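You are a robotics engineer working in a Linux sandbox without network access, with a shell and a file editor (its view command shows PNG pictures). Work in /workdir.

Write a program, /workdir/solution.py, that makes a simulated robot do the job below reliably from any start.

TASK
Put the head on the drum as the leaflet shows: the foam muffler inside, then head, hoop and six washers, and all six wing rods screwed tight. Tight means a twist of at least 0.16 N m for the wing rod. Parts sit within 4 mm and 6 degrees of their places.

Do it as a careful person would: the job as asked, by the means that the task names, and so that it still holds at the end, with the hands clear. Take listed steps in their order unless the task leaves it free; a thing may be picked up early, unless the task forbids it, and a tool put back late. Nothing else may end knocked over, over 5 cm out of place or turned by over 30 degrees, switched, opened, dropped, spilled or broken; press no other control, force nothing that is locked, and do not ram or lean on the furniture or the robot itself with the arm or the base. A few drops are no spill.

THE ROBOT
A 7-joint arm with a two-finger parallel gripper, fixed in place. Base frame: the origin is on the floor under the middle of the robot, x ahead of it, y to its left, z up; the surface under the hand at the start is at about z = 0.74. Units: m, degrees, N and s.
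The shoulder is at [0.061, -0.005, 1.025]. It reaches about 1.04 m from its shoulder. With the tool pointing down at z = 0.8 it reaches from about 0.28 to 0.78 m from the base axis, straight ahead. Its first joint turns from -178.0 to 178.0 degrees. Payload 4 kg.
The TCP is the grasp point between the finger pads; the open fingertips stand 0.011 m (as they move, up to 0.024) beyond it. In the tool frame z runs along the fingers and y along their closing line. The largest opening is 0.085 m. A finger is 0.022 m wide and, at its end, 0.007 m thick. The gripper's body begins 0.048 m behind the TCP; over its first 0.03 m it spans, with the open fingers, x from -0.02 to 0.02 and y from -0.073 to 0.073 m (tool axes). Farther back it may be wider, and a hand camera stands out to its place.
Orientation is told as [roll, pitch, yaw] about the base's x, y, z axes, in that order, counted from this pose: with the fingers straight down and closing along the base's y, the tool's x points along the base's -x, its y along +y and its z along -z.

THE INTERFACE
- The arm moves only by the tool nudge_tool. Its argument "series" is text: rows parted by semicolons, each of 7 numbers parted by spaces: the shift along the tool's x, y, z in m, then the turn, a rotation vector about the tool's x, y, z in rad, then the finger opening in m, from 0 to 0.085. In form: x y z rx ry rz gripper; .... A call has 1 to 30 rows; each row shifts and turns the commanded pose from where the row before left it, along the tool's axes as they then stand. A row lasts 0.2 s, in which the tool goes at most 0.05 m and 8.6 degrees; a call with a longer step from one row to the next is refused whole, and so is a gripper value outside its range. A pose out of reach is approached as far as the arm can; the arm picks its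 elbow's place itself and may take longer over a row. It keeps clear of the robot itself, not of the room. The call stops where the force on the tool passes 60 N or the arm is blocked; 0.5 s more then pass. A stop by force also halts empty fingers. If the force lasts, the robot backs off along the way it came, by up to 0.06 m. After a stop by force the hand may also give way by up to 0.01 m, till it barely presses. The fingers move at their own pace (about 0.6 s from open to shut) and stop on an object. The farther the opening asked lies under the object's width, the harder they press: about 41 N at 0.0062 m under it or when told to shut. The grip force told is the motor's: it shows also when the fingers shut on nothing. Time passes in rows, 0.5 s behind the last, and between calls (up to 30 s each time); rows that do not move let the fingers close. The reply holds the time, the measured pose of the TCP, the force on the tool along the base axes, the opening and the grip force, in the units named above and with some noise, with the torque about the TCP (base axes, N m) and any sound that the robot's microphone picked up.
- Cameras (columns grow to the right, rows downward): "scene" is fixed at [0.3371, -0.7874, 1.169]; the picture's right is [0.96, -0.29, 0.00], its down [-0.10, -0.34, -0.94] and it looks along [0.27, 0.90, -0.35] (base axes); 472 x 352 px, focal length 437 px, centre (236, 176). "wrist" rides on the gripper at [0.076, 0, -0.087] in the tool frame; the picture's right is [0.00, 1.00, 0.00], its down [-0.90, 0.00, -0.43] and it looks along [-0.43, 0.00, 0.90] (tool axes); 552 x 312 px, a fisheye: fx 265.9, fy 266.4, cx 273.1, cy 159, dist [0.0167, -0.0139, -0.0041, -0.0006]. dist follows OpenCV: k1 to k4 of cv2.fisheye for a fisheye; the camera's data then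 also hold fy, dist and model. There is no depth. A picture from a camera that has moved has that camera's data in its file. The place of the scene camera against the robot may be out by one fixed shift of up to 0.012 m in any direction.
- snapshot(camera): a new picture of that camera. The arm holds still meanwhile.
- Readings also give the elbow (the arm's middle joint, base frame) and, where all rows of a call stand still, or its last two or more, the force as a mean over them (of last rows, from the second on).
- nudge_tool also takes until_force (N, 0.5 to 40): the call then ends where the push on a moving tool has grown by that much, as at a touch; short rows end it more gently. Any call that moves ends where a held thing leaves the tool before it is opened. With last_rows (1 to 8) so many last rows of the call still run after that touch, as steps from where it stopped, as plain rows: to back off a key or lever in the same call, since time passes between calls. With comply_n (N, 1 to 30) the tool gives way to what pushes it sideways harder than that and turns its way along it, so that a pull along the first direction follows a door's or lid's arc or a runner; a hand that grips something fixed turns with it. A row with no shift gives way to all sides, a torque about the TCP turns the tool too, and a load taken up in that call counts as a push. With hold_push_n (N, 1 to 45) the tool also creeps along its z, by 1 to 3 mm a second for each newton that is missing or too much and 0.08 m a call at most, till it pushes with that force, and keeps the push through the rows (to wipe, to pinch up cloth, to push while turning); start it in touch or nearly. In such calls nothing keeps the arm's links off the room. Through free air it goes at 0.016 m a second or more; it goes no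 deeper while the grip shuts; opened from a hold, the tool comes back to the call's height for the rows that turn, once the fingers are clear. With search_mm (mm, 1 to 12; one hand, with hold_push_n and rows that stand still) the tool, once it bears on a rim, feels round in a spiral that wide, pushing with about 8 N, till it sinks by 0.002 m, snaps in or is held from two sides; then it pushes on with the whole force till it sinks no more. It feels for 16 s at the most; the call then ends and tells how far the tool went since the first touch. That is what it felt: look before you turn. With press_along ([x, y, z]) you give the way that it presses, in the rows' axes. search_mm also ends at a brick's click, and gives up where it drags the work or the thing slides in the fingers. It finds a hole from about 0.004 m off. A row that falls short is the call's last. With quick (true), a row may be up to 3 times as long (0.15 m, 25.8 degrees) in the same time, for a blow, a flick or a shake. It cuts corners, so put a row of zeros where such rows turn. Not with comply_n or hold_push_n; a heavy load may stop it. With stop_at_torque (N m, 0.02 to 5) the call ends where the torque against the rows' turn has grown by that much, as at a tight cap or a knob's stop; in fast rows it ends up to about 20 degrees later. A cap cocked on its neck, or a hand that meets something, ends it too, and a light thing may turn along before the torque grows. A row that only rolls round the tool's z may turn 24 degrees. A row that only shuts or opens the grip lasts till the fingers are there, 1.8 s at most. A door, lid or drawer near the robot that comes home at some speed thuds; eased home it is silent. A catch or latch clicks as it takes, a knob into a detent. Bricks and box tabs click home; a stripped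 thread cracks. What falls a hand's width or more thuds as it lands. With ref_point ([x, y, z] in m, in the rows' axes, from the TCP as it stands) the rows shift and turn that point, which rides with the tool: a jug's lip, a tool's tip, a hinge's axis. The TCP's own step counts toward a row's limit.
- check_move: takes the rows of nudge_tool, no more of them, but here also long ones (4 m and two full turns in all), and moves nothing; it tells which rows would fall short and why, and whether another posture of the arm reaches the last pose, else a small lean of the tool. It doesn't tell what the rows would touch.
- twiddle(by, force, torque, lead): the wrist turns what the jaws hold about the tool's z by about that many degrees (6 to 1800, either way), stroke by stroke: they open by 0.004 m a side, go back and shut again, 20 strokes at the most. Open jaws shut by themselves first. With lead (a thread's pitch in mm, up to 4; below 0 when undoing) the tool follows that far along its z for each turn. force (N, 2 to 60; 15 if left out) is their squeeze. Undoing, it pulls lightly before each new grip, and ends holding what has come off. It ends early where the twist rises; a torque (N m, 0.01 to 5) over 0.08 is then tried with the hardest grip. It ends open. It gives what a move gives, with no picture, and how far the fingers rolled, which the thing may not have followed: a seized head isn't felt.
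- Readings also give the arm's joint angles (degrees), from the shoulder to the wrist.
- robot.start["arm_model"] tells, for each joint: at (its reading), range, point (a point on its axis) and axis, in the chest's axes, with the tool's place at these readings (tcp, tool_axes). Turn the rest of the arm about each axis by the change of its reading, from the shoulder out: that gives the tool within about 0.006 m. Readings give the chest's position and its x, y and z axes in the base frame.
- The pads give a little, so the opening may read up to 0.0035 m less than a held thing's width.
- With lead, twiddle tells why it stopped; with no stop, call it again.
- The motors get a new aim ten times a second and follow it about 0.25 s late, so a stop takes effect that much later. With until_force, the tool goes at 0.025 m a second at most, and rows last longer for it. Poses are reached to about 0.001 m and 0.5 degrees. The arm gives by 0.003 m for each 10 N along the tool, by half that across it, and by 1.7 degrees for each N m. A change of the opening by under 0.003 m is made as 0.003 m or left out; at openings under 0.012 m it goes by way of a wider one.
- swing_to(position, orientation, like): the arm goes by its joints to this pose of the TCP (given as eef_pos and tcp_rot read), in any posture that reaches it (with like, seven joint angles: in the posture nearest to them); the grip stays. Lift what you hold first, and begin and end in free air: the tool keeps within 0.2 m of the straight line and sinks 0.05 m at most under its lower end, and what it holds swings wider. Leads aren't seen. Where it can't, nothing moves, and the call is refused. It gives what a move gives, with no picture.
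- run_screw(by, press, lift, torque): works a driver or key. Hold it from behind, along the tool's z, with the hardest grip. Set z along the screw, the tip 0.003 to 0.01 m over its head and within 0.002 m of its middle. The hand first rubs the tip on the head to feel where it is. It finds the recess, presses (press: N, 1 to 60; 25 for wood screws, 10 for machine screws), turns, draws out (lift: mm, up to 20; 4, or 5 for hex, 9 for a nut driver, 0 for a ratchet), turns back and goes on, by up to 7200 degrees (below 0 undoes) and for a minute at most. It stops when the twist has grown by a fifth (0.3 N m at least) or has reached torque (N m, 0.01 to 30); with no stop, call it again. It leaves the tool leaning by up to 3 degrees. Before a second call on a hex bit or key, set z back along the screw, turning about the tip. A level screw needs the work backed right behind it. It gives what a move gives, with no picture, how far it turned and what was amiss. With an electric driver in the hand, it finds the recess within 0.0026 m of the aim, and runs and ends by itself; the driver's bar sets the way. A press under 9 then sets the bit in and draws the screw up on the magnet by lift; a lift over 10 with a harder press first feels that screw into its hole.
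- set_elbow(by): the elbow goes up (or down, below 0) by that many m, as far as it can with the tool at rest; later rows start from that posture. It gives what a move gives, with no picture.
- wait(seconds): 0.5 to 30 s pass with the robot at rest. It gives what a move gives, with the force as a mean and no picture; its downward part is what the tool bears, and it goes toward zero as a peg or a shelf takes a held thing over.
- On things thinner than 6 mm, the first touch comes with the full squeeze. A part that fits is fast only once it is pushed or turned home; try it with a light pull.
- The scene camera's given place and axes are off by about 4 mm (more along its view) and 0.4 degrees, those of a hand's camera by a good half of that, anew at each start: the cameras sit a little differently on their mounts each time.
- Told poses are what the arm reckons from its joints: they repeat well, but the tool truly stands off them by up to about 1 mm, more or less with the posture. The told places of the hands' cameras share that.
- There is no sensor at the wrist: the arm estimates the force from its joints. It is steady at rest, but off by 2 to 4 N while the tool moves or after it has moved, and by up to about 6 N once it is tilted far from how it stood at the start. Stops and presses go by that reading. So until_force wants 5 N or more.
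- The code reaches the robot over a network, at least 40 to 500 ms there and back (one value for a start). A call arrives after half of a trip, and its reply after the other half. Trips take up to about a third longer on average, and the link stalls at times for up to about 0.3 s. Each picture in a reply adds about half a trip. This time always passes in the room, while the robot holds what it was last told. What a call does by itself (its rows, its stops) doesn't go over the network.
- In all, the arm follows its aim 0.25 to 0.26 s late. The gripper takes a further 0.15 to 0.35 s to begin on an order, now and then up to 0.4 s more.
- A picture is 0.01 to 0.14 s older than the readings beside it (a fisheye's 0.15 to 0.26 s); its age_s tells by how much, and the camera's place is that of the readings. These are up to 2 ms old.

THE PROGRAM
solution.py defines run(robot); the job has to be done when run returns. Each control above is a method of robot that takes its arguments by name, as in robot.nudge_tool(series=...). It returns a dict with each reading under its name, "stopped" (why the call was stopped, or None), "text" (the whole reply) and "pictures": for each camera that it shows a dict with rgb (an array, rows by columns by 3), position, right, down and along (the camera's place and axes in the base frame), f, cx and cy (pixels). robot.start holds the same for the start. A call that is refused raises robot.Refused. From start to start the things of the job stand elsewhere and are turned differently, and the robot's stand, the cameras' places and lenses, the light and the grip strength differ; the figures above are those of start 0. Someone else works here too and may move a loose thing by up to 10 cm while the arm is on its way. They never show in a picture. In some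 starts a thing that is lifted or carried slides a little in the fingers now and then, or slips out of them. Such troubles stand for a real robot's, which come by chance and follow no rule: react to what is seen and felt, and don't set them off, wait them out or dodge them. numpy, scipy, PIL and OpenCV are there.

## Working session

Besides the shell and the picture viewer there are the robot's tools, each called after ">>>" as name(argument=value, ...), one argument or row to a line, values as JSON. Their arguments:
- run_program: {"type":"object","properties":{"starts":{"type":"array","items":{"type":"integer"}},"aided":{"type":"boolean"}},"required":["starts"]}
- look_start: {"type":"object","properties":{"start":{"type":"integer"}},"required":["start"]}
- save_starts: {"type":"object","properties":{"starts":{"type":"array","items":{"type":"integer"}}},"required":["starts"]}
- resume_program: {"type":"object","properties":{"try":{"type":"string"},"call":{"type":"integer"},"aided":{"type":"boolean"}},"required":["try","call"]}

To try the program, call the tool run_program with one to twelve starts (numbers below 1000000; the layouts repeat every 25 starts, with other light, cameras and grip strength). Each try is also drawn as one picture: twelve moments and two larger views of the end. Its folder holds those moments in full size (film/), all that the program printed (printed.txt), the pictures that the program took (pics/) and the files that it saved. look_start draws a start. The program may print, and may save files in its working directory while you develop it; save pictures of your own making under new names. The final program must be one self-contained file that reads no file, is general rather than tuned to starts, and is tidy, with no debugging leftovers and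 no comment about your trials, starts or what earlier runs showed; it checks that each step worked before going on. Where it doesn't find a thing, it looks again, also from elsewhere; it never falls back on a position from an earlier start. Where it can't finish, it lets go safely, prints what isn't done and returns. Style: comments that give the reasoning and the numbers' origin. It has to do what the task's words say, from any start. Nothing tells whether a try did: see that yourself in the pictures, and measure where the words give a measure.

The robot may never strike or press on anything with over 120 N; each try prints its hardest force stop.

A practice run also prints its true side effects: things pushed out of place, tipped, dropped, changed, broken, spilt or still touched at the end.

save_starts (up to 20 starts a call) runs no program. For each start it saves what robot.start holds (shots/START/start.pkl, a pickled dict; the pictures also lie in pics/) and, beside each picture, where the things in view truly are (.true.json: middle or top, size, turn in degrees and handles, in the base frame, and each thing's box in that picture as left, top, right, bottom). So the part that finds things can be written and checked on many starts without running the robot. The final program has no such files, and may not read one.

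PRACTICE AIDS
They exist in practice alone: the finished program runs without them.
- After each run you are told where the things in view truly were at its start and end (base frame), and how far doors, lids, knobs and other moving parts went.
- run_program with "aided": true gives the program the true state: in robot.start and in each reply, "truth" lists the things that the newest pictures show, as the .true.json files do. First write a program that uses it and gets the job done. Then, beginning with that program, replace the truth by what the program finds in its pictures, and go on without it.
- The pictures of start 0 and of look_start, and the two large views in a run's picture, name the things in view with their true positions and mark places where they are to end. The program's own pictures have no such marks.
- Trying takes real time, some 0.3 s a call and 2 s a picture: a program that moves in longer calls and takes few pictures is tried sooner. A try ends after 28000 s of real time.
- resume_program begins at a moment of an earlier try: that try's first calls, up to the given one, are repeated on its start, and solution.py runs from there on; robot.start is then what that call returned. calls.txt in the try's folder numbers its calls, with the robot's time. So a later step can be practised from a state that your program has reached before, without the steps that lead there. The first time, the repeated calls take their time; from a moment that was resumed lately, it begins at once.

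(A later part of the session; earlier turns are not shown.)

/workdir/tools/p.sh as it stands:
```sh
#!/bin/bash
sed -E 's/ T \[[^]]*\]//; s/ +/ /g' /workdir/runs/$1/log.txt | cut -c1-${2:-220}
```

```bash
cd /workdir && tools/p.sh 023_start105 190 | awk '/===== draw/,/===== rod 5/' | grep -v 'REJ\|down floor\|^ shut\|^ lifted'
```

```text
===== draw t 2064.8 cpu 222
 round 0.77 [0.4442 0.6071 0.812 ] 44.9 tilt 0.0
 located shell shot 288 [0.0354 0. 0.812 ] true-model [-0.2 -0.1 0. ] tilt 0/0.0 yaw 0.1 | free 0.77 [ 0. 0.1 -0.1] tilt 0.2
draw need 0.14
 drawn | p [0.277 0.3949 0.8159] err [ 1.2 3.2 -0.2] F [5. 8.7 1.8] op 0.0159 43.6 q [ 59 32 -6 114 15 24 -32] t 2100.3 
 round 0.87 [0.3574 0.4949 0.812 ] 51.43 tilt 0.0
 located shell shot 290 [-0.1054 -0.0181 0.812 ] true-model [-0.4 0.1 0. ] tilt 0/0.0 yaw -0.4 | free 0.88 [ 0. 0.1 -0.2] tilt 0.2
draw need 0.005
 drawn | p [0.2733 0.3882 0.8153] err [ 1.9 4. -0.8] F [5.6 7. 2.4] op 0.0159 44.0 q [ 57 32 -7 116 15 22 -25] t 2120.7 
 round 0.89 [0.3522 0.4882 0.812 ] 51.56 tilt 0.0
 located shell shot 292 [-0.1138 -0.0192 0.812 ] true-model [-0.2 -0.2 0. ] tilt 0/0.0 yaw 0.4 | free 0.89 [ 0.1 0.1 -0.1] tilt 0.3
draw need 0.0
===== hoop t 2130.5 cpu 224
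 round 0.89 [0.6458 0.3913 0.768 ] 44.95 tilt 0.0
 located hoop shot 294 [ 0.0256 -0.2952 0.768 ] true-model [ 0.2 -0.3 0. ] tilt 0/0.0 yaw 0.0 | free 0.89 [0. 0.1 0.7] tilt 0.0
hoop miss 322.1
 in hand shot 295 hoop true-model [ 0.2 -0.5 -0.2] tilt 2/2.3 yaw 0.6
 in hand share 0.75
 in hand shot 295 hoop true-model [ 0.2 -0.4 -5.6] tilt 2/1.7 yaw 0.5
 hoop down | p [0.2689 0.5549 0.8549] err [0. 0. 0.] F [1.4 2.7 3. ] op 0.003 39.3 q [ 64 49 -9 67 6 65 -22] t 2165.7 STOP stopped in row 6: the force on the tool changed by as much as was a
 round 0.84 [0.3532 0.4878 0.828 ] 51.99 tilt 0.0
 located hoop shot 297 [-0.1133 -0.0202 0.828 ] true-model [0.8 0.2 0. ] tilt 0/0.0 yaw 0.0 | free 0.86 [0.2 0.1 0.8] tilt 0.0
hoop miss 2.0
 round 0.87 [0.3534 0.4881 0.828 ] 51.69 tilt 0.0
 located hoop shot 299 [-0.113 -0.0202 0.828 ] true-model [-0.4 -0.1 0. ] tilt 0/0.0 yaw 0.3 | free 0.87 [0.2 0.1 0.8] tilt 0.1
hoop miss 1.5
===== washers t 2198.5 cpu 226
 ear 0 shot 300 share 0.67 true-model [-1.1 -0.1] red 0 washer-ear [] False
 washer shot 301 true-model [ 0.3 -0.5 0. ] tilt 0/0.0 yaw -15.0
 in hand shot 302 washer true-model [ 0.7 0.5 -0.2] tilt 0/179.9 yaw 6.2
 washer down [-0.4 0. -0.2] | p [0.4282 0.5835 0.8547] err [-0.4 0. 0.8] F [1.2 1.6 5.5] op 0.0159 20.8 q [56 65 -8 34 7 82 -8] t 2225.8 
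 ear 0 shot 303 share 0.61 true-model [-0.5 -0.4] red 1 washer-ear [array([-0.2, -0.1])] ('true', array([0. , 0.2, 3. ]), 0)
 ear 1 shot 304 share 0.82 true-model [-0.1 -1.2] red 0 washer-ear [] False
 washer shot 305 true-model [-0. 0.5 0. ] tilt 0/0.0 yaw -15.0
 in hand shot 306 washer true-model [ 0.1 -0.4 0. ] tilt 0/180.0 yaw 11.3
 washer down [0.2 0.2 0.1] | p [0.3089 0.6016 0.855 ] err [0.2 0.2 1.1] F [0.4 1.5 4.5] op 0.0155 16.9 q [ 60 58 -20 50 18 74 36] t 2260.0 
 ear 1 shot 307 share 0.81 true-model [-0.2 -1.5] red 1 washer-ear [array([ 0.4, -0. ])] ('true', array([ 0.1, -0.7, 3. ]), 0)
 SWING [ 54. 48. -22. 60. 17. 75. 39.] -> [ 65. 36. 1. 70. -1. 74. 108.] 6s rows would give [ 46. 44. -37. 75. 26. 70. 88.]
 ear 2 shot 308 share 0.84 true-model [ 0.4 -2. ] red 0 washer-ear [] False
 washer shot 309 true-model [-0.1 0.1 0. ] tilt 0/0.0 yaw -15.0
 in hand shot 310 washer true-model [ 0.1 -0.4 -0.2] tilt 0/179.9 yaw 14.9
 washer down [-0.1 -0.1 -0.2] | p [0.2337 0.5067 0.8547] err [0. 0. 0.] F [0.7 2. 3.6] op 0.0155 16.9 q [ 71 41 1 83 -1 56 101] t 2297.6 STOP stopped in row 5: the force on the tool changed 
 ear 2 shot 311 share 0.86 true-model [ 0.3 -1. ] red 1 washer-ear [array([ 0.9, -0.1])] ('true', array([ 0.2, -0.8, 3. ]), 0)
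 ear 3 shot 312 share 0.72 true-model [1.4 0.2] red 0 washer-ear [] False
 SWING [ 86. 21. 31. 110. -14. 53. 4.] -> [29. 28. 0. 84. -0. 68. -3.] 5s rows would give [ 51. 38. 36. 95. -26. 55. 20.]
 washer shot 313 true-model [0.2 0. 0. ] tilt 0/0.0 yaw -15.0
 in hand shot 314 washer true-model [-0.5 -0.6 0.1] tilt 0/179.9 yaw 19.6
 washer down [ 0.4 0.3 -0.1] | p [0.2785 0.3937 0.8548] err [0. 0. 0.] F [-0.1 2.1 3.4] op 0.0152 16.6 q [ 55 32 -9 102 6 46 -15] t 2334.3 STOP stopped in row 4: the force on the tool change
 ear 3 shot 315 share 0.66 true-model [ 0.8 -0.1] red 1 washer-ear [array([0.3, 0.1])] ('true', array([0.3, 0.2, 3. ]), 0)
 ear 4 shot 316 share 0.72 true-model [-0.7 0.4] red 0 washer-ear [] False
 washer shot 317 true-model [-0.7 -0. 0. ] tilt 0/0.0 yaw -15.0
 in hand shot 318 washer true-model [-0.7 -0.3 1.1] tilt 2/179.9 yaw -7.2
 washer down [-0.2 0.6 -0. ] | p [0.3988 0.376 0.8549] err [0. 0. 0.] F [0.9 2.1 4.4] op 0.0159 21.7 q [ 36 40 -20 90 16 54 51] t 2367.2 STOP stopped in row 4: the force on the tool changed 
 ear 4 shot 319 share 0.72 true-model [-0.6 0.8] red 1 washer-ear [array([0.2, 0.6])] ('true', array([0.1, 1. , 3. ]), 0)
 ear 5 shot 320 share 0.73 true-model [-0.7 0.4] red 0 washer-ear [] False
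 washer shot 321 true-model [-0.2 -0.3 0. ] tilt 0/0.0 yaw -15.0
 in hand shot 322 washer true-model [-0.4 0.1 -0.3] tilt 0/179.9 yaw 27.1
 washer down [-0.1 0.3 0.2] | p [0.4734 0.4711 0.8551] err [-0.1 0.3 1.2] F [0.2 0.2 4.1] op 0.0155 21.1 q [ 52 53 8 59 -7 69 -53] t 2401.6 
 ear 5 shot 323 share 0.83 true-model [-0.8 0.4] red 1 washer-ear [array([-0.7, 0.5])] ('true', array([-0.6, 0.2, 3. ]), 0)
===== rod 3 t 2407.3 cpu 230
 ear 3 shot 324 share 0.72 true-model [ 0.4 -0. ] red 1 washer-ear [array([0.1, 0.2])] ('true', array([-0.1, 0.3, 3. ]), 0)
next rod shot 325 t 2416.0 cpu 230
 rod [-141 217 790] hole 1 tilt 0 m 121 s 0.94 err [ 0.8 -0.1 -0.5] tilt 0 yaw -0
PLAN w 0.007 lean 0 theta 0 cam 0.0 way [0. 0. 1.] inner [0. 0. 0.019] hole 3 heading 0 cpu 235
 hover share 0.89 tip moved [-0.6 -0.1 -0. ]
 in hand shot 326 true-model [-0.8 0. 0.9] tilt 2/0
 rod down [-1.1 -0.5 -0.5] | p [0.2771 0.3924 0.8855] err [0. 0. 0.] F [ 0. 2.7 -1.9] op 0.0067 43.5 q [ 55 30 -9 99 5 52 -11] t 2438.4 STOP stopped in row 14: the force on the tool changed 
 stroke 0 turned 90 off [ 0. -1.2 0.6] | p [0.2782 0.3917 0.8858] err [ 0. -1.2 0.8] F [ 0.1 -4.4 1.4] op 0.0067 43.4 q [ 99 40 61 102 -40 63 -59] t 2444.9 
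 stroke 4 turned 180 off [-1.3 0. -0.1] | p [0.2769 0.3929 0.8831] err [-1.3 0. -0.1] F [ 0.8 -3.6 1.8] op 0.0067 43.7 q [ 99 41 62 102 -40 63 -59] t 2487.1 
 stroke 8 turned 180 off [-1.6 0.1 -0.6] | p [0.2766 0.393 0.8806] err [-1.6 0.1 -0.6] F [-1.2 -4.1 2.9] op 0.0067 43.5 q [ 99 41 62 102 -41 62 -59] t 2526.8 
 stroke 12 turned 104 off [-3.8 2.3 -0.9] | p [0.2744 0.3952 0.8785] err [0. 0. 0.] F [0. 4.7 2.8] op 0.0078 44.2 q [ 64 30 5 100 -4 50 -17] t 2563.0 STOP stopped in row 6: the torque grew b
 twist 0.57 -0.21
===== rod 0 t 2568.6 cpu 235
 ear 0 shot 327 share 0.41 true-model [ 4.2 -2.2] red 1 washer-ear [array([ 3.9, -1.7])] ('true', array([ 3.4, -1.9, 3. ]), 0)
 round 0.61 [0.3537 0.4886 0.828 ] 49.87 tilt 0.0
 located hoop shot 329 [-0.1124 -0.02 0.828 ] true-model [ 0.3 -0.6 0. ] tilt 0/0.0 yaw 0.1 | free 0.67 [0.2 0.3 1.6] tilt 0.6
 ear 0 shot 330 share 0.74 true-model [-0.3 -1. ] red 1 washer-ear [array([-0.6, -0.5])] ('true', array([-1. , -0.7, 3. ]), 0)
next rod shot 331 t 2589.2 cpu 236
 rod [-141 311 790] hole 3 tilt 0 m 116 s 0.85 err [ 0.6 0.2 -0.5] tilt 0 yaw 1
PLAN w 0.007 lean 15 theta 15 cam -0.3 way [0. 0. 1.] inner [-0.0001 -0. 0.0189] hole 0 heading 68 cpu 240
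 hover share 0.00 tip moved [0. 0. 0.]
 in hand shot 332 true-model [-0.1 0.8 0.1] tilt 1/0
 rod down [-0.2 -0.5 -0.6] | p [0.4294 0.5762 0.8847] err [0. 0. 0.] F [ 1.2 -1. 2.3] op 0.007 43.9 q [54 49 -4 64 0 53 12] t 2613.2 STOP stopped in row 14: the force on the tool changed by 
 stroke 0 turned 105 off [ 0.1 -0.1 -0.1] | p [0.4315 0.5811 0.8851] err [ 0.1 -0.1 0.1] F [0.8 2.1 2.4] op 0.0067 43.4 q [ 66 65 40 32 -35 89 -84] t 2624.9 
 stroke 4 turned 180 off [ 0.1 -0.1 -0.6] | p [0.4315 0.5811 0.8826] err [ 0.1 -0.1 -0.6] F [0.3 2.9 0.7] op 0.0067 43.2 q [ 66 65 39 32 -35 89 -83] t 2668.1 
 stroke 8 turned 180 off [ 0.4 -0.1 -0.6] | p [0.4318 0.5811 0.8806] err [ 0.4 -0.1 -0.6] F [ 0.3 -1.5 1. ] op 0.0067 43.9 q [ 66 65 39 32 -35 89 -84] t 2713.6 
 stroke 12 turned 77 off [0.3 0.5 0.1] | p [0.4317 0.5817 0.8796] err [0. 0. 0.] F [0.3 1.9 2.7] op 0.0078 44.1 q [ 60 63 14 32 -12 86 13] t 2754.7 STOP stopped in row 5: the torque grew by 
 twist 0.64 -0.38
===== rod 2 t 2760.3 cpu 241
 ear 2 shot 333 share 0.76 true-model [ 0.8 -0.7] red 1 washer-ear [array([ 0.7, -0.4])] ('true', array([ 1. , -0.7, 3. ]), 0)
next rod shot 334 t 2772.2 cpu 241
 rod [-143 358 790] hole 4 tilt 0 m 121 s 0.80 err [ 0.4 -0.1 -0.5] tilt 0 yaw 0
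PLAN w 0.007 lean 15 theta 15 cam -0.3 way [0. 0. 1.] inner [-0.0001 -0. 0.0189] hole 2 heading 65 cpu 246
 hover share 0.00 tip moved [0. 0. 0.]
 in hand shot 335 true-model [-0.6 -0.8 0.2] tilt 1/0
 rod down [-0.3 0.7 -0.2] | p [0.2324 0.5067 0.8851] err [0. 0. 0.] F [2. 2. 1.3] op 0.007 43.0 q [ 79 31 10 100 -7 35 -1] t 2795.1 STOP stopped in row 14: the force on the tool changed by a
 stroke 0 turned 90 off [-0.6 0. -0. ] | p [0.2341 0.5103 0.8852] err [-0.6 0. 0.2] F [-0.4 2. 1.6] op 0.0067 43.2 q [106 58 76 82 -56 83 -55] t 2806.4 
 stroke 4 turned 180 off [-1.2 0.9 -0.7] | p [0.2335 0.5112 0.8825] err [-1.2 0.9 -0.7] F [-1.3 3.1 0.6] op 0.0067 44.3 q [106 58 76 82 -57 82 -55] t 2845.1 
 stroke 8 turned 180 off [-1.4 0.5 0.5] | p [0.2333 0.5108 0.8817] err [-1.4 0.5 0.5] F [-2. -0.1 2.2] op 0.0067 43.3 q [106 58 76 82 -57 82 -55] t 2886.1 
 stroke 12 turned 92 off [-0.9 0.8 0. ] | p [0.2338 0.5111 0.8795] err [0. 0. 0.] F [3.7 3.9 1. ] op 0.0078 43.9 q [78 40 12 81 -9 60 -1] t 2925.4 STOP stopped in row 6: the torque grew by t
 twist 0.5 -0.28
===== rod 5 t 2931.0 cpu 246
```

```bash
cd /workdir && tools/p.sh 023_start102 190 | awk '/===== draw/,0' | grep -v 'REJ\|down floor\|^ shut\|^ lifted'
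```

```text
===== draw t 1783.5 cpu 160
 round 0.67 [0.6927 0.0652 0.812 ] 0.11 tilt 0.0
 located shell shot 252 [0.0348 0.0003 0.812 ] true-model [ 0.3 -0.2 0. ] tilt 0/0.0 yaw -0.1 | free 0.67 [ 0.1 -0.1 -0.5] tilt 0.4
draw need 0.06
 drawn | p [0.5016 0.0582 0.8155] err [ 3.7 0.6 -0.6] F [7.2 0.6 1.7] op 0.016 29.4 q [ 13 31 6 116 -5 22 -3] t 1807.4 
 round 0.71 [0.6297 0.0612 0.812 ] 1.38 tilt 0.0
 located shell shot 254 [-0.0282 -0.0037 0.812 ] true-model [ 0.3 -1.2 0. ] tilt 0/0.0 yaw -0.4 | free 0.71 [ 0. -0.2 -0.5] tilt 0.3
draw need 0.0
===== hoop t 1819.5 cpu 162
 round 0.81 [ 0.6827 -0.2297 0.768 ] 0.2 tilt 0.0
 located hoop shot 256 [ 0.0245 -0.2947 0.768 ] true-model [ 0.3 -0.3 0. ] tilt 0/0.0 yaw -0.2 | free 0.84 [ 0.1 -0. 0.8] tilt 0.2
hoop miss 298.2
 in hand shot 257 hoop true-model [-0.3 -0.9 1.6] tilt 1/2.5 yaw 0.4
 in hand share 0.73
 in hand shot 257 hoop true-model [ 0.1 -0.1 -4.3] tilt 1/2.2 yaw 0.7
 hoop down | p [0.6269 0.168 0.8552] err [0. 0. 0.] F [-1.4 1.4 0.2] op 0.0027 25.6 q [20 48 8 68 -8 65 -9] t 1855.4 STOP stopped in row 6: the force on the tool changed by as much as was as
 round 0.71 [0.6298 0.0614 0.828 ] 1.62 tilt 0.0
 located hoop shot 259 [-0.0281 -0.0035 0.828 ] true-model [ 0.2 -1.4 0. ] tilt 0/0.0 yaw -0.6 | free 0.73 [ 0.1 -0.2 0.7] tilt 0.3
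hoop miss 0.7
===== washers t 1868.6 cpu 163
 ear 0 shot 260 share 0.65 true-model [-0.5 -1.5] red 0 washer-ear [] False
 washer shot 261 true-model [0.1 0.2 0. ] tilt 0/0.0 yaw 0.0
 in hand shot 262 washer true-model [ 0.4 -0.4 -0.1] tilt 0/180.0 yaw 12.9
 washer down [ 0.2 -0.4 -0.2] | p [0.7517 0.0632 0.8547] err [ 0.2 -0.4 0.8] F [-0.4 1. 3.8] op 0.0156 10.1 q [ 7 65 7 32 -6 84 -2] t 1896.6 
 ear 0 shot 263 share 0.61 true-model [-0.7 -1.1] red 1 washer-ear [array([-0.7, 0. ])] ('true', array([ 0.3, -0.3, 3. ]), 0)
 ear 1 shot 264 share 0.73 true-model [ 0.8 -1.3] red 0 washer-ear [] False
 washer shot 265 true-model [0.3 0. 0. ] tilt 0/0.0 yaw 0.0
 in hand shot 266 washer true-model [0.5 0.8 1.3] tilt 0/179.9 yaw 17.8
 washer down [ 0.3 0.1 -1.5] | p [0.6881 0.1672 0.8534] err [ 0.3 0.1 -0.5] F [-0.8 1.3 0.8] op 0.0152 9.4 q [13 57 -5 51 4 73 44] t 1931.6 
 ear 1 shot 267 share 0.65 true-model [ 0.7 -1.5] red 1 washer-ear [array([ 0.4, -0.6])] ('true', array([ 0.1, -0.3, 3. ]), 0)
 ear 2 shot 268 share 0.68 true-model [ 0.7 -0.1] red 0 washer-ear [] False
 washer shot 269 true-model [0.1 0.3 0. ] tilt 0/0.0 yaw 0.0
 in hand shot 270 washer true-model [ 0. -0.5 -0.1] tilt 0/179.9 yaw -8.4
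 washer down [-0.4 0.2 -0.2] | p [0.5666 0.164 0.8547] err [-0.4 0.2 0.8] F [-2.6 0.8 3.7] op 0.0156 11.7 q [ 7 43 -20 83 16 57 91] t 1968.0 
 ear 2 shot 271 share 0.56 true-model [-0.1 -0.4] red 1 washer-ear [array([-0.6, -0.7])] ('true', array([-0.7, -0.1, 3. ]), 0)
 ear 3 shot 272 share 0.62 true-model [0.8 0.5] red 0 washer-ear [] False
 washer shot 273 true-model [0.1 0. 0. ] tilt 0/0.0 yaw 0.0
 in hand shot 274 washer true-model [ 0.1 -0.6 0.6] tilt 0/179.9 yaw 26.2
 washer down [-0.1 -0. -0.4] | p [0.5082 0.0574 0.8545] err [-0.1 -0. 0.6] F [-0.1 0.6 2.7] op 0.0156 11.4 q [ 13 32 9 102 -6 46 0] t 2002.7 
 ear 3 shot 275 share 0.62 true-model [1. 1.2] red 1 washer-ear [array([0.2, 0.3])] ('true', array([1. , 0.3, 3. ]), 0)
 ear 4 shot 276 share 0.74 true-model [-0.5 0.8] red 0 washer-ear [] False
 washer shot 277 true-model [0.3 0.4 0. ] tilt 0/0.0 yaw 0.0
 in hand shot 278 washer true-model [-0.3 -0.9 0.2] tilt 0/179.7 yaw 0.1
 washer down [-0.3 0.3 0.2] | p [ 0.5716 -0.0463 0.8551] err [0. 0. 0.] F [0. 0.4 1.9] op 0.016 11.8 q [-7 39 -3 88 2 53 65] t 2037.1 STOP stopped in row 5: the force on the tool changed by 
 ear 4 shot 279 share 0.59 true-model [-1.3 -1.5] red 1 washer-ear [array([-1. , -3.3])] ('true', array([-0.6, -2.7, 3. ]), 0)
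 in hand shot 280 washer true-model [ 0. 0.4 -2.2] tilt 1/180.0 yaw -0.8
 washer down [ 0.3 -0.2 5.3] | p [ 0.5729 -0.0445 0.8602] err [0. 0. 0.] F [-2.4 0.4 2.5] op 0.016 11.2 q [-8 38 -4 88 3 54 64] t 2058.8 STOP stopped in row 4: the force on the tool changed 
 ear 4 shot 281 share 0.59 true-model [-1.2 -1.4] red 1 washer-ear [array([-1.1, -3.2])] ('true', array([-0.6, -2.5, 3. ]), 0)
 in hand shot 282 washer true-model [ 1.5 0.3 -0.8] tilt 0/179.9 yaw -1.6
 washer down [0.6 0.1 4.1] | p [ 0.5732 -0.0444 0.859 ] err [0. 0. 0.] F [-2.7 0.2 1.9] op 0.016 11.7 q [-8 39 -5 88 4 54 63] t 2079.6 STOP stopped in row 4: the force on the tool changed by
 ear 4 shot 283 share 0.55 true-model [-1.7 -1.8] red 1 washer-ear [array([-1.1, -2.8])] ('true', array([-0.1, -1. , 5. ]), 20)
 in hand shot 284 washer true-model [ 0.4 1.4 -0.1] tilt 20/179.8 yaw -0.5
 washer down [ 0.2 -0.2 2.8] | p [ 0.5733 -0.0442 0.8577] err [0. 0. 0.] F [-1.6 1. 2.9] op 0.016 12.0 q [-9 39 -6 88 4 54 63] t 2100.7 STOP stopped in row 4: the force on the tool changed b
 ear 4 shot 285 share 0.53 true-model [ 0.1 -2.5] red 1 washer-ear [array([-1.1, -2.8])] ('true', array([-0.1, -0.7, 6. ]), 38)
 in hand shot 286 washer true-model [1.8 2.6 1.2] tilt 38/179.8 yaw 6.0
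 washer down [ 0.4 -0.6 2.6] | p [ 0.5735 -0.0449 0.8575] err [0. 0. 0.] F [-1.8 -0.3 1.7] op 0.016 11.4 q [-10 39 -7 88 5 54 63] t 2121.8 STOP stopped in row 4: the force on the tool change
 ear 4 shot 287 share 0.66 true-model [-1.3 -4.6] red 1 washer-ear [array([-1. , -3.3])] ('true', array([-0.5, -1.7, 7. ]), 55)
 in hand shot 288 washer true-model [1.4 2.5 1.6] tilt 57/180.0 yaw 11.0
 washer down [ 0.2 -0.2 3.3] | p [ 0.5747 -0.0425 0.8582] err [0. 0. 0.] F [-0.7 0.1 1.4] op 0.0152 11.2 q [-10 39 -8 87 6 54 62] t 2143.3 STOP stopped in row 4: the force on the tool change
Traceback (most recent call last):
 File "solution.py", line 2234, in run
 for k in range(6): fast.washer_on(k)
 ~~~~~~~~~~~~~~^^^
 File "solution.py", line 2051, in washer_on
 raise Failed("a washer doesn't sit in its ear")
<run_path>.Failed: a washer doesn't sit in its ear

===== FAILED t 2146.1 cpu 168
```

```bash
cd /workdir && tools/p.sh 023_start105 170 | awk '/===== rack/,/===== draw/' | grep -v 'REJ\|^ lifted' | head -150
```

```text
===== rack t 315.8 cpu 27
study shot 45 t 330.9 cpu 32
 rod [-181 395 748] hole None tilt 93 m 389 s 0.67 err [-0.2 2.4 0.9] tilt 96 yaw 1
 rod [-129 443 757] hole None tilt 62 m 262 s 0.43 err [-1.9 1.1 -0.3] tilt 60 yaw 18
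no plan [-0.1076 0.4354 0.7685]
study shot 48 t 349.8 cpu 38
 rod [-218 276 748] hole None tilt 94 m 430 s 0.50 err [-0.8 1.6 0.6] tilt 96 yaw 0
 rod [-161 265 790] hole None tilt 5 m 191 s 0.68 err [0.5 0.8 0.6] tilt 4 yaw 1
 rod [-107 211 762] hole None tilt 95 m 278 s 0.83 err [ 0.3 -0.4 0.6] tilt 96 yaw -1
PLAN w 0.032 lean 5 theta 0 cam -0.0 way [0. 0. 1.] inner [-0. 0. 0.018] hole 0 heading -152 cpu 43
 down floor 0.0177 off [ 0.0001 -0.0002 0.0002] | p [0.1163 0.6523 0.8332] err [ 0.1 -0.2 0.2] F [ 1.4 -0.2 1.3] op 0.0396 0.1 q [ 91 55 12 60 -8 62 -49] t 361.3 
 shut | p [0.1163 0.6523 0.8335] err [ 0.1 -0.2 0.5] F [ 1.2 -0.4 1.5] op 0.0318 44.4 q [ 91 55 12 60 -8 62 -49] t 362.5 
 hover share 0.61 tip moved [ 0.0007 -0.0024 0.0002] hole 1.00 moved [-0.0001 -0.0003 0.0002] miss [-0.0009 0.002 0. ]
 in hand shot 49 true-model [ 0.1 -1.3 -0.8] tilt 3/0
 probe 0 0 depth 0.0161 | p [0.1983 0.6051 0.8519] err [ 0.2 0.7 -0.1] F [ 1.2 1.1 -0.1] op 0.0318 44.0 q [78 52 2 61 -2 67 -1] t 372.2 
study shot 52 t 386.6 cpu 45
 rod [-142 170 790] hole 0 tilt 0 m 256 s 0.82 err [ 0.1 0.6 -0.5] tilt 0 yaw -1
 rod [-107 211 762] hole None tilt 97 m 335 s 0.76 err [ 0.8 -0.2 0.7] tilt 96 yaw -0
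PLAN w 0.0045 lean 17 theta 105 cam 1.0 way [0. 0. 1.] inner [-0.0342 0. 0.0346] hole None heading -31 cpu 47
 down floor 0.0061 off [0.0005 0.0005 0.0006] | p [0.2079 0.6483 0.7879] err [0.5 0.5 0.6] F [2.6 2.2 3. ] op 0.0152 0.0 q [ 74 69 17 38 -31 83 -122] t 401.7 
 shut | p [0.2067 0.6476 0.7867] err [-0.7 -0.2 -0.6] F [0.6 0.2 0.6] op 0.0 34.3 q [ 75 69 17 38 -31 82 -122] t 402.9 
MISHAP the fingers missed a thing t 405.7
study shot 55 t 424.6 cpu 50
 rod [-142 170 790] hole 0 tilt 0 m 256 s 0.82 err [-0.1 0.5 -0.5] tilt 0 yaw -1
 rod [-108 211 761] hole None tilt 97 m 343 s 0.76 err [ 0.3 -0.6 0.3] tilt 96 yaw 0
PLAN w 0.0045 lean 16 theta 105 cam 1.0 way [0. 0. 1.] inner [-0.0342 0. 0.0346] hole None heading -33 cpu 52
 down floor 0.0057 off [0.0004 0.0013 0.0027] | p [0.2073 0.6489 0.7896] err [0.4 1.3 2.7] F [1.6 2.3 4.1] op 0.0152 0.0 q [ 74 69 13 38 -27 82 -121] t 438.5 
 shut | p [0.2065 0.6474 0.787 ] err [-0.4 -0.2 0.1] F [0.4 0.3 1.9] op 0.0 34.2 q [ 74 69 13 39 -27 81 -121] t 439.7 
MISHAP the fingers missed a thing t 442.4
study shot 58 t 460.7 cpu 54
 rod [-142 170 790] hole 0 tilt 0 m 252 s 0.81 err [-0.2 0.6 -0.5] tilt 0 yaw -1
 rod [-112 214 763] hole None tilt 102 m 353 s 0.66 err [-0.1 0.2 2. ] tilt 96 yaw -1
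no plan [-0.1021 0.2365 0.7577]
 SWING [ 77. 36. 5. 123. -20. -2. 12.] -> [ 65. 15. -25. 111. -153. -35. 138.] 11s rows would give [ 94. 36. 12. 124. -29. -2. 9.]
 SWING [ 98. 36. 18. 124. -123. 3. 102.] -> [83. 24. 0. 92. 2. 52. -8.] 11s rows would give [ 58. 46. -39. 103. -128. -37. 129.]
study shot 61 t 495.8 cpu 55
 rod [-201 133 748] hole None tilt 96 m 437 s 0.67 err [-0.3 0.4 0.8] tilt 96 yaw 0
PLAN w 0.0045 lean 6 theta 90 cam 1.0 way [0. 0. 1.] inner [-0.0395 -0. 0.0184] hole None heading 86 cpu 58
 SWING [ 83. 39. 0. 104. 4. 26. -10.] -> [ 73. 38. -4. 66. -3. 80. 120.] 12s rows would give [ 56. 54. -38. 77. 28. 63. 99.]
 down floor 0.0020 off [-0.0002 -0.0003 -0.0002] | p [0.1709 0.5312 0.7675] err [-0.2 -0.3 -0.2] F [0. 0.2 1.6] op 0.0148 0.1 q [ 73 52 -3 80 -3 52 122] t 512.7 
 shut | p [0.1709 0.5313 0.7676] err [-0.2 -0.2 -0.1] F [0. 0.2 1.5] op 0.0048 40.6 q [ 73 52 -3 80 -3 52 122] t 513.9 
 SWING [ 74. 46. -3. 77. -3. 61. 122.] -> [ 79. 31. 0. 78. -0. 68. -38.] 10s rows would give [101. 48. 37. 92. -36. 51. -10.]
study shot 64 t 544.4 cpu 59
 rod [-182 393 747] hole None tilt 95 m 439 s 0.70 err [ 0.5 0.8 -0.3] tilt 96 yaw -0
no plan [-0.1948 0.3713 0.7444]
study shot 67 t 560.1 cpu 60
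 rod [-218 275 747] hole None tilt 97 m 439 s 0.64 err [ 0.2 0.5 -0.3] tilt 96 yaw -1
PLAN w 0.0045 lean 7 theta 90 cam -1.0 way [0. 0. 1.] inner [ 0.0395 -0. 0.0184] hole None heading 131 cpu 63
 down floor 0.0011 off [ 0.0005 0.0005 -0.0009] | p [0.0607 0.6271 0.7657] err [0. 0. 0.] F [ 0.1 -0.7 1.9] op 0.0155 0.5 q [ 95 58 18 68 -26 56 -91] t 573.0 STOP stopped
 shut | p [0.0609 0.6271 0.7669] err [0.2 0. 0.2] F [0.1 0.7 2. ] op 0.0048 40.2 q [ 95 58 18 68 -26 56 -91] t 574.9 
study shot 70 t 597.9 cpu 64
 rod [-182 394 745] hole None tilt 93 m 416 s 0.75 err [ 0.6 1.2 -1.8] tilt 96 yaw -0
 rod [-276 287 746] hole None tilt 91 m 368 s 0.59 err [-2.6 1. -0.8] tilt 96 yaw 3
PLAN w 0.032 lean 48 theta 45 cam 0.7 way [0. 0. 1.] inner [-0.0076 0. 0.0229] hole 3 heading 165 cpu 66
 down floor 0.0004 off [-0.0002 0.0004 -0.001 ] | p [0.0225 0.6968 0.7641] err [-0.2 0.4 3.4] F [-0.4 -2.8 4.5] op 0.04 0.7 q [ 81 57 -9 100 26 -23 -6] t 608.8 
 shut | p [0.0252 0.6973 0.7644] err [2.5 0.9 3.7] F [ 3. -1.4 4.8] op 0.0326 43.6 q [ 81 57 -8 100 25 -23 -6] t 610.0 
 hover share 0.27 tip moved [0. 0. 0.] hole 1.00 moved [-0.0004 -0. 0.0007] miss [-0.0009 0.0002 0. ]
 in hand shot 71 true-model [2.4 2.2 1.4] tilt 7/0
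 probe 0 0 depth 0.0016 | p [0.1197 0.696 0.8592] err [0. 0. 0.] F [-1.9 0.5 1.9] op 0.0326 44.0 q [ 65 70 -7 38 -38 82 -74] t 624.8 STOP stopped in row 5: the force on t
 probe -2 0 depth 0.0015 | p [0.122 0.6954 0.8593] err [0. 0. 0.] F [-0.9 1.2 2.7] op 0.0326 43.6 q [ 65 70 -7 37 -38 82 -74] t 628.1 STOP stopped in row 5: the force on 
 probe 2 0 depth 0.0017 | p [0.1173 0.6974 0.8591] err [0. 0. 0.] F [-1.5 0.8 0.9] op 0.0326 43.5 q [ 65 70 -8 37 -38 82 -74] t 631.5 STOP stopped in row 5: the force on 
 probe -4 0 depth 0.0015 | p [0.1242 0.6952 0.8593] err [0. 0. 0.] F [-1.8 2. 1.6] op 0.0326 44.0 q [ 64 70 -8 38 -38 82 -74] t 634.9 STOP stopped in row 5: the force on 
 probe 4 0 depth 0.0015 | p [0.1155 0.698 0.8593] err [0. 0. 0.] F [-1.6 0.2 2.4] op 0.0326 43.6 q [ 65 70 -8 38 -38 81 -74] t 638.4 STOP stopped in row 5: the force on t
 probe 1 2 depth 0.0015 | p [0.1183 0.6945 0.8593] err [0. 0. 0.] F [-1.4 0.3 1.7] op 0.0326 44.4 q [ 65 69 -8 38 -38 81 -74] t 641.9 STOP stopped in row 5: the force on 
 probe 1 -2 depth 0.0015 | p [0.1188 0.6985 0.8593] err [0. 0. 0.] F [-2.2 0.4 1.6] op 0.0326 44.0 q [ 65 70 -8 36 -38 82 -74] t 645.5 STOP stopped in row 6: the force on
 probe -1 2 depth 0.0018 | p [0.1208 0.6947 0.859 ] err [0. 0. 0.] F [-0.6 1.6 2.4] op 0.0326 44.0 q [ 64 70 -8 38 -38 81 -74] t 649.0 STOP stopped in row 5: the force on
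 probe -1 -2 depth 0.0014 | p [0.1207 0.698 0.8594] err [0. 0. 0.] F [-0.2 0.8 1.1] op 0.0326 43.3 q [ 65 70 -8 36 -38 82 -75] t 652.4 STOP stopped in row 6: the force on
 probe -6 0 depth 0.0015 | p [0.1253 0.6948 0.8593] err [0. 0. 0.] F [-0.3 1.7 1.9] op 0.0326 43.8 q [ 64 70 -8 37 -37 82 -74] t 655.9 STOP stopped in row 5: the force on
 probe 6 0 depth 0.0018 | p [0.1137 0.6975 0.859 ] err [0. 0. 0.] F [-2.8 2.2 1.6] op 0.0326 43.7 q [ 65 70 -8 39 -38 80 -74] t 659.5 STOP stopped in row 5: the force on 
MISHAP the arm would not swing: it found no way there; nothing moved t 670.4
MISHAP the arm would not swing: it found no way there; nothing moved t 702.6
MISHAP the arm would not swing: it found no way there; nothing moved t 715.1
study shot 78 t 730.2 cpu 69
 rod [-274 285 747] hole None tilt 96 m 435 s 0.64 err [-0.3 0.9 -0.2] tilt 96 yaw -0
PLAN w 0.032 lean 21 theta 75 cam 1.0 way [0. 0. 1.] inner [-0.0055 -0. 0.0217] hole 3 heading 30 cpu 70
 SWING [ 79. 48. -32. 94. 43. 38. -41.] -> [ 80. 33. -3. 79. -20. 61. 72.] 9s rows would give [ 50. 61. -60. 88. 45. 46. 28.]
 down floor 0.0001 off [-0.0002 0.0008 -0.001 ] | p [0.0466 0.5749 0.7654] err [0. 0. 0.] F [-1.3 1. 3.1] op 0.0396 0.1 q [ 76 50 -8 90 -24 33 83] t 746.1 STOP stopped in
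 shut | p [0.0465 0.5748 0.7664] err [-0.1 -0.1 0. ] F [-1.9 1.2 1.9] op 0.0318 43.7 q [ 76 50 -8 90 -24 33 83] t 748.1 
 SWING [ 77. 43. -7. 89. -21. 42. 78.] -> [114. 57. 0. 73. 82. 75. 51.] 8s rows would give [130. 72. 34. 73. 57. 54. 49.]
 hover share 0.49 tip moved [ 0.0002 0.0032 -0.0004] hole 1.00 moved [-0. 0. -0.0001] miss [-0.0009 -0.0029 0. ]
 in hand shot 79 true-model [0.3 0.4 0.5] tilt 2/0
 probe 0 0 depth 0.0008 | p [0.0793 0.6881 0.8495] err [0. 0. 0.] F [-0.6 -3.8 0.4] op 0.0318 43.6 q [115 69 2 72 84 74 40] t 763.5 STOP stopped in row 5: the force on th
 probe -2 0 depth 0.0006 | p [0.0776 0.6862 0.8497] err [0. 0. 0.] F [-1.3 -4.2 -0.7] op 0.0318 43.3 q [115 69 2 72 84 74 40] t 766.6 STOP stopped in row 5: the force on 
 probe 2 0 depth 0.0008 | p [0.0812 0.6879 0.8495] err [0. 0. 0.] F [ 0.8 -3.8 -2.8] op 0.0318 43.3 q [114 69 2 72 84 73 40] t 769.9 STOP stopped in row 4: the force on t
 probe -4 0 depth 0.0008 | p [0.0757 0.6858 0.8495] err [0. 0. 0.] F [ 0. -3.8 1.1] op 0.0318 43.5 q [115 69 2 72 84 74 40] t 773.2 STOP stopped in row 5: the force on th
 probe 4 0 depth 0.0008 | p [0.083 0.69 0.8495] err [0. 0. 0.] F [ 0.6 -3.1 -1.1] op 0.0318 43.8 q [114 69 2 72 84 73 40] t 776.8 STOP stopped in row 5: the force on the 
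 probe 1 2 depth 0.0160 | p [0.0793 0.6897 0.8343] err [-0. -0.1 0. ] F [ 0.7 -0.4 -1.3] op 0.0318 43.1 q [115 71 2 71 84 73 40] t 780.4 
 SWING [ 93. 33. 18. 133. 33. -10. -44.] -> [ 86. 8. -8. 119. -160. -32. 140.] 13s rows would give [109. 34. 22. 133. 23. -7. -47.]
study shot 82 t 813.7 cpu 71
 rod [-246 138 747] hole None tilt 95 m 405 s 0.59 err [0.1 0.7 0.3] tilt 96 yaw -0
PLAN w 0.032 lean 65 theta 30 cam 0.5 way [0. 0. 1.] inner [-0.0098 0. 0.019 ] hole 1 heading -0 cpu 72
 down floor -0.0001 off [-0.0001 -0.0003 -0.0006] | p [0.1175 0.4817 0.761 ] err [-0.1 -0.3 3.3] F [-0.1 -4.9 5.4] op 0.0403 0.1 q [ 99 70 -26 120 -72 -91 5] t 823.7 
 shut | p [0.1157 0.4833 0.7611] err [-1.9 1.3 3.4] F [-2.5 -2. 5.8] op 0.0326 43.9 q [ 99 70 -26 120 -72 -91 5] t 824.9 
 SWING [ 97. 59. -29. 123. -77. -89. 13.] -> [96. 52. -0. 47. 30. 85. 80.] 14s rows would give [112. 60. 42. 58. -6. 69. 93.]
 hover share 0.92 tip moved [0.0008 0.0021 0.0002] hole 0.78 moved [0.0004 0.0001 0.0004] miss [-0.0007 -0.0022 0. ]
 in hand shot 83 true-model [ 0.2 0.3 -0.8] tilt 1/0
 probe 0 0 depth 0.0165 | p [0.1473 0.6333 0.8451] err [ 0.2 -0.3 -0.5] F [-0.6 -1.6 0.5] op 0.0326 44.1 q [96 58 0 58 32 71 72] t 846.8 
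study shot 86 t 865.7 cpu 77
 rod [-183 395 749] hole None tilt 97 m 402 s 0.69 err [0.3 1.6 1.8] tilt 96 yaw -0
 rod [-128 442 756] hole None tilt 60 m 251 s 0.43 err [-0.7 1.3 -0.9] tilt 60 yaw 17
PLAN w 0.007 lean 31 theta 90 cam 1.0 way [0. 0. 1.] inner [0.0105 0. 0.0195] hole 2 heading 30 cpu 79
 down floor 0.0094 off [ 0.0005 -0.0001 -0.0001] | p [0.0367 0.8121 0.7909] err [ 0.5 -0.1 -0.1] F [ 0.6 -1. 0.7] op 0.0148 0.0 q [102 77 1 24 28 65 99] t 879.1 
 shut | p [0.0366 0.8121 0.7909] err [ 0.4 -0.1 -0.1] F [ 0.4 -0.7 0.1] op 0.007 42.7 q [102 77 1 24 28 65 99] t 880.3 
 hover share 0.43 tip moved [ 0.0005 -0.0002 -0.0001] hole 0.00 moved [0. 0. 0.] miss [-0.0013 -0.0002 0. ]
 in hand shot 87 true-model [-2. -1.2 1. ] tilt 0/0
 probe 0 0 depth 0.0011 | p [0.1146 0.6594 0.8594] err [0. 0. 0.] F [ 0.1 -3.5 -2.3] op 0.0067 43.5 q [133 80 37 80 69 60 30] t 891.7 STOP stopped in row 5: the force on 
 probe -2 0 depth 0.0005 | p [0.1136 0.6585 0.86 ] err [0. 0. 0.] F [-1.5 -4.2 -1.2] op 0.007 43.2 q [133 80 37 80 69 60 31] t 895.6 STOP stopped in row 5: the force on t
 probe 2 0 depth 0.0164 | p [0.1166 0.6595 0.8441] err [ 0.1 -0.8 -0.4] F [ 0.3 -3.1 -2.3] op 0.0067 43.7 q [132 81 36 79 69 60 30] t 899.2 
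study shot 90 t 925.4 cpu 82
 rod [-142 170 790] hole 0 tilt 0 m 219 s 0.71 err [-0.1 0.5 -0.5] tilt 0 yaw 0
 rod [-141 218 790] hole 1 tilt 0 m 218 s 0.65 err [ 0.5 0.3 -0.5] tilt 0 yaw -1
 rod [-142 264 790] hole 2 tilt 0 m 165 s 0.69 err [ 0.8 0.5 -0.5] tilt 0 yaw 0
 rod [-112 213 764] hole None tilt 99 m 354 s 0.59 err [ 0.3 -0.4 2.6] tilt 96 yaw -1
no plan [-0.1023 0.236 0.7596]
study shot 93 t 938.5 cpu 83
 rod [-142 311 790] hole 3 tilt 0 m 253 s 0.79 err [ 0.3 0.3 -0.5] tilt 0 yaw 2
 rod [-184 394 747] hole None tilt 95 m 441 s 0.72 err [ 0.7 0.3 -0.3] tilt 96 yaw -0
PLAN w 0.0045 lean 26 theta 75 cam 1.0 way [0. 0. 1.] inner [-0.0362 -0. 0.0152] hole None heading 77 cpu 84
 down floor 0.0017 off [-0.0002 -0.0002 -0.0008] | p [0.0025 0.7319 0.7692] err [0. 0. 0.] F [ 1.3 -0.6 -1.3] op 0.0152 0.1 q [106 60 12 68 7 30 5] t 948.0 STOP stopped i
 shut | p [0.0028 0.7322 0.7712] err [0.3 0.3 0.3] F [0.9 0.6 0.5] op 0.0048 40.3 q [106 60 12 68 7 30 5] t 950.1 
study shot 96 t 972.3 cpu 85
 rod [-264 325 746] hole None tilt 94 m 433 s 0.59 err [ 0.2 0.5 -0.9] tilt 96 yaw -1
PLAN w 0.032 lean 19 theta 75 cam 1.0 way [0. 0. 1.] inner [-0.0055 0. 0.0217] hole 4 heading 30 cpu 85
 down floor 0.0003 off [ 0.0005 0.0005 -0.0017] | p [0.0179 0.6026 0.7647] err [0.5 0.5 2.6] F [-0.5 -1.2 5.5] op 0.0403 0.6 q [ 75 52 -24 91 19 24 17] t 980.6 
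 shut | p [0.0198 0.6042 0.766 ] err [2.4 2.1 3.9] F [2.4 0. 5.8] op 0.0326 43.8 q [ 74 52 -24 91 19 24 17] t 981.8 
 hover share 0.63 tip moved [ 0.0002 -0.0018 0.0003] hole 0.00 moved [0. 0. 0.] miss [-0.0006 0.0016 0. ]
 in hand shot 97 true-model [-0.1 -2.4 0.7] tilt 4/0
 probe 0 0 depth 0.0168 | p [0.0452 0.7256 0.8335] err [-0.8 -0.3 -0.8] F [ 1.1 -1. 0.9] op 0.0326 43.8 q [115 76 0 57 82 77 49] t 995.6 
 SWING [ 75. 59. -9. 50. -2. 72. -88.] -> [66. 63. -4. 17. -8. 99. 82.] 11s rows would give [ 60. 72. -35. 30. 22. 80. 77.]
study shot 100 t 1026.7 cpu 88
 rod [-142 170 790] hole 0 tilt 0 m 217 s 0.61 err [-0. 0.4 -0.5] tilt 0 yaw -0
 rod [-141 217 790] hole 1 tilt 0 m 223 s 0.59 err [ 0.7 0. -0.5] tilt 0 yaw 1
 rod [-142 264 790] hole 2 tilt 0 m 163 s 0.68 err [ 0.8 0.6 -0.5] tilt 0 yaw 0
 rod [-112 213 763] hole None tilt 98 m 345 s 0.60 err [ 0.3 -0.5 2.4] tilt 96 yaw -1
no plan [-0.1024 0.2361 0.7598]
 SWING [85. 64. 14. 38. -8. 89. 26.] -> [ 40. 5. 3. 118. 2. 45. -7.] 8s rows would give [ 66. 12. 33. 126. -11. 33. 7.]
 SWING [ 58. 42. -27. 84. 22. 35. -3.] -> [ 56. 28. -2. 90. -16. 43. 41.] 5s rows would give [ 35. 38. -35. 95. 19. 32. 13.]
aligned 4
survey shot 110 t 1075.6 cpu 92
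 rod [-141 170 790] hole 0 tilt 0 m 148 s 0.86 err [ 0.1 0.9 -0.5] tilt 0 yaw 0
 rod [-141 218 790] hole 1 tilt 0 m 181 s 0.89 err [ 0.4 0.4 -0.5] tilt 0 yaw -1
 rod [-142 264 790] hole 2 tilt 0 m 173 s 0.90 err [ 0.1 0.7 -0.5] tilt 0 yaw -1
 rod [-141 311 790] hole 3 tilt 0 m 176 s 0.87 err [ 0.2 0.5 -0.5] tilt 0 yaw 0
 rod [-142 358 790] hole 4 tilt 0 m 164 s 0.81 err [ 0.4 0.1 -0.5] tilt 0 yaw 0
 rod [-112 213 760] hole None tilt 95 m 338 s 0.78 err [ 0. 0. -1.] tilt 96 yaw -1
study shot 113 t 1097.6 cpu 94
 rod [-142 170 790] hole 0 tilt 0 m 227 s 0.78 err [-0.3 0.4 -0.5] tilt 0 yaw -0
 rod [-142 217 790] hole 1 tilt 0 m 207 s 0.68 err [ 0.4 -0. -0.5] tilt 0 yaw -0
 rod [-142 263 790] hole 2 tilt 0 m 158 s 0.69 err [ 0.5 0.3 -0.5] tilt 0 yaw 0
 rod [-112 213 764] hole None tilt 98 m 350 s 0.61 err [ 0.2 -0.6 2.7] tilt 96 yaw -0
```

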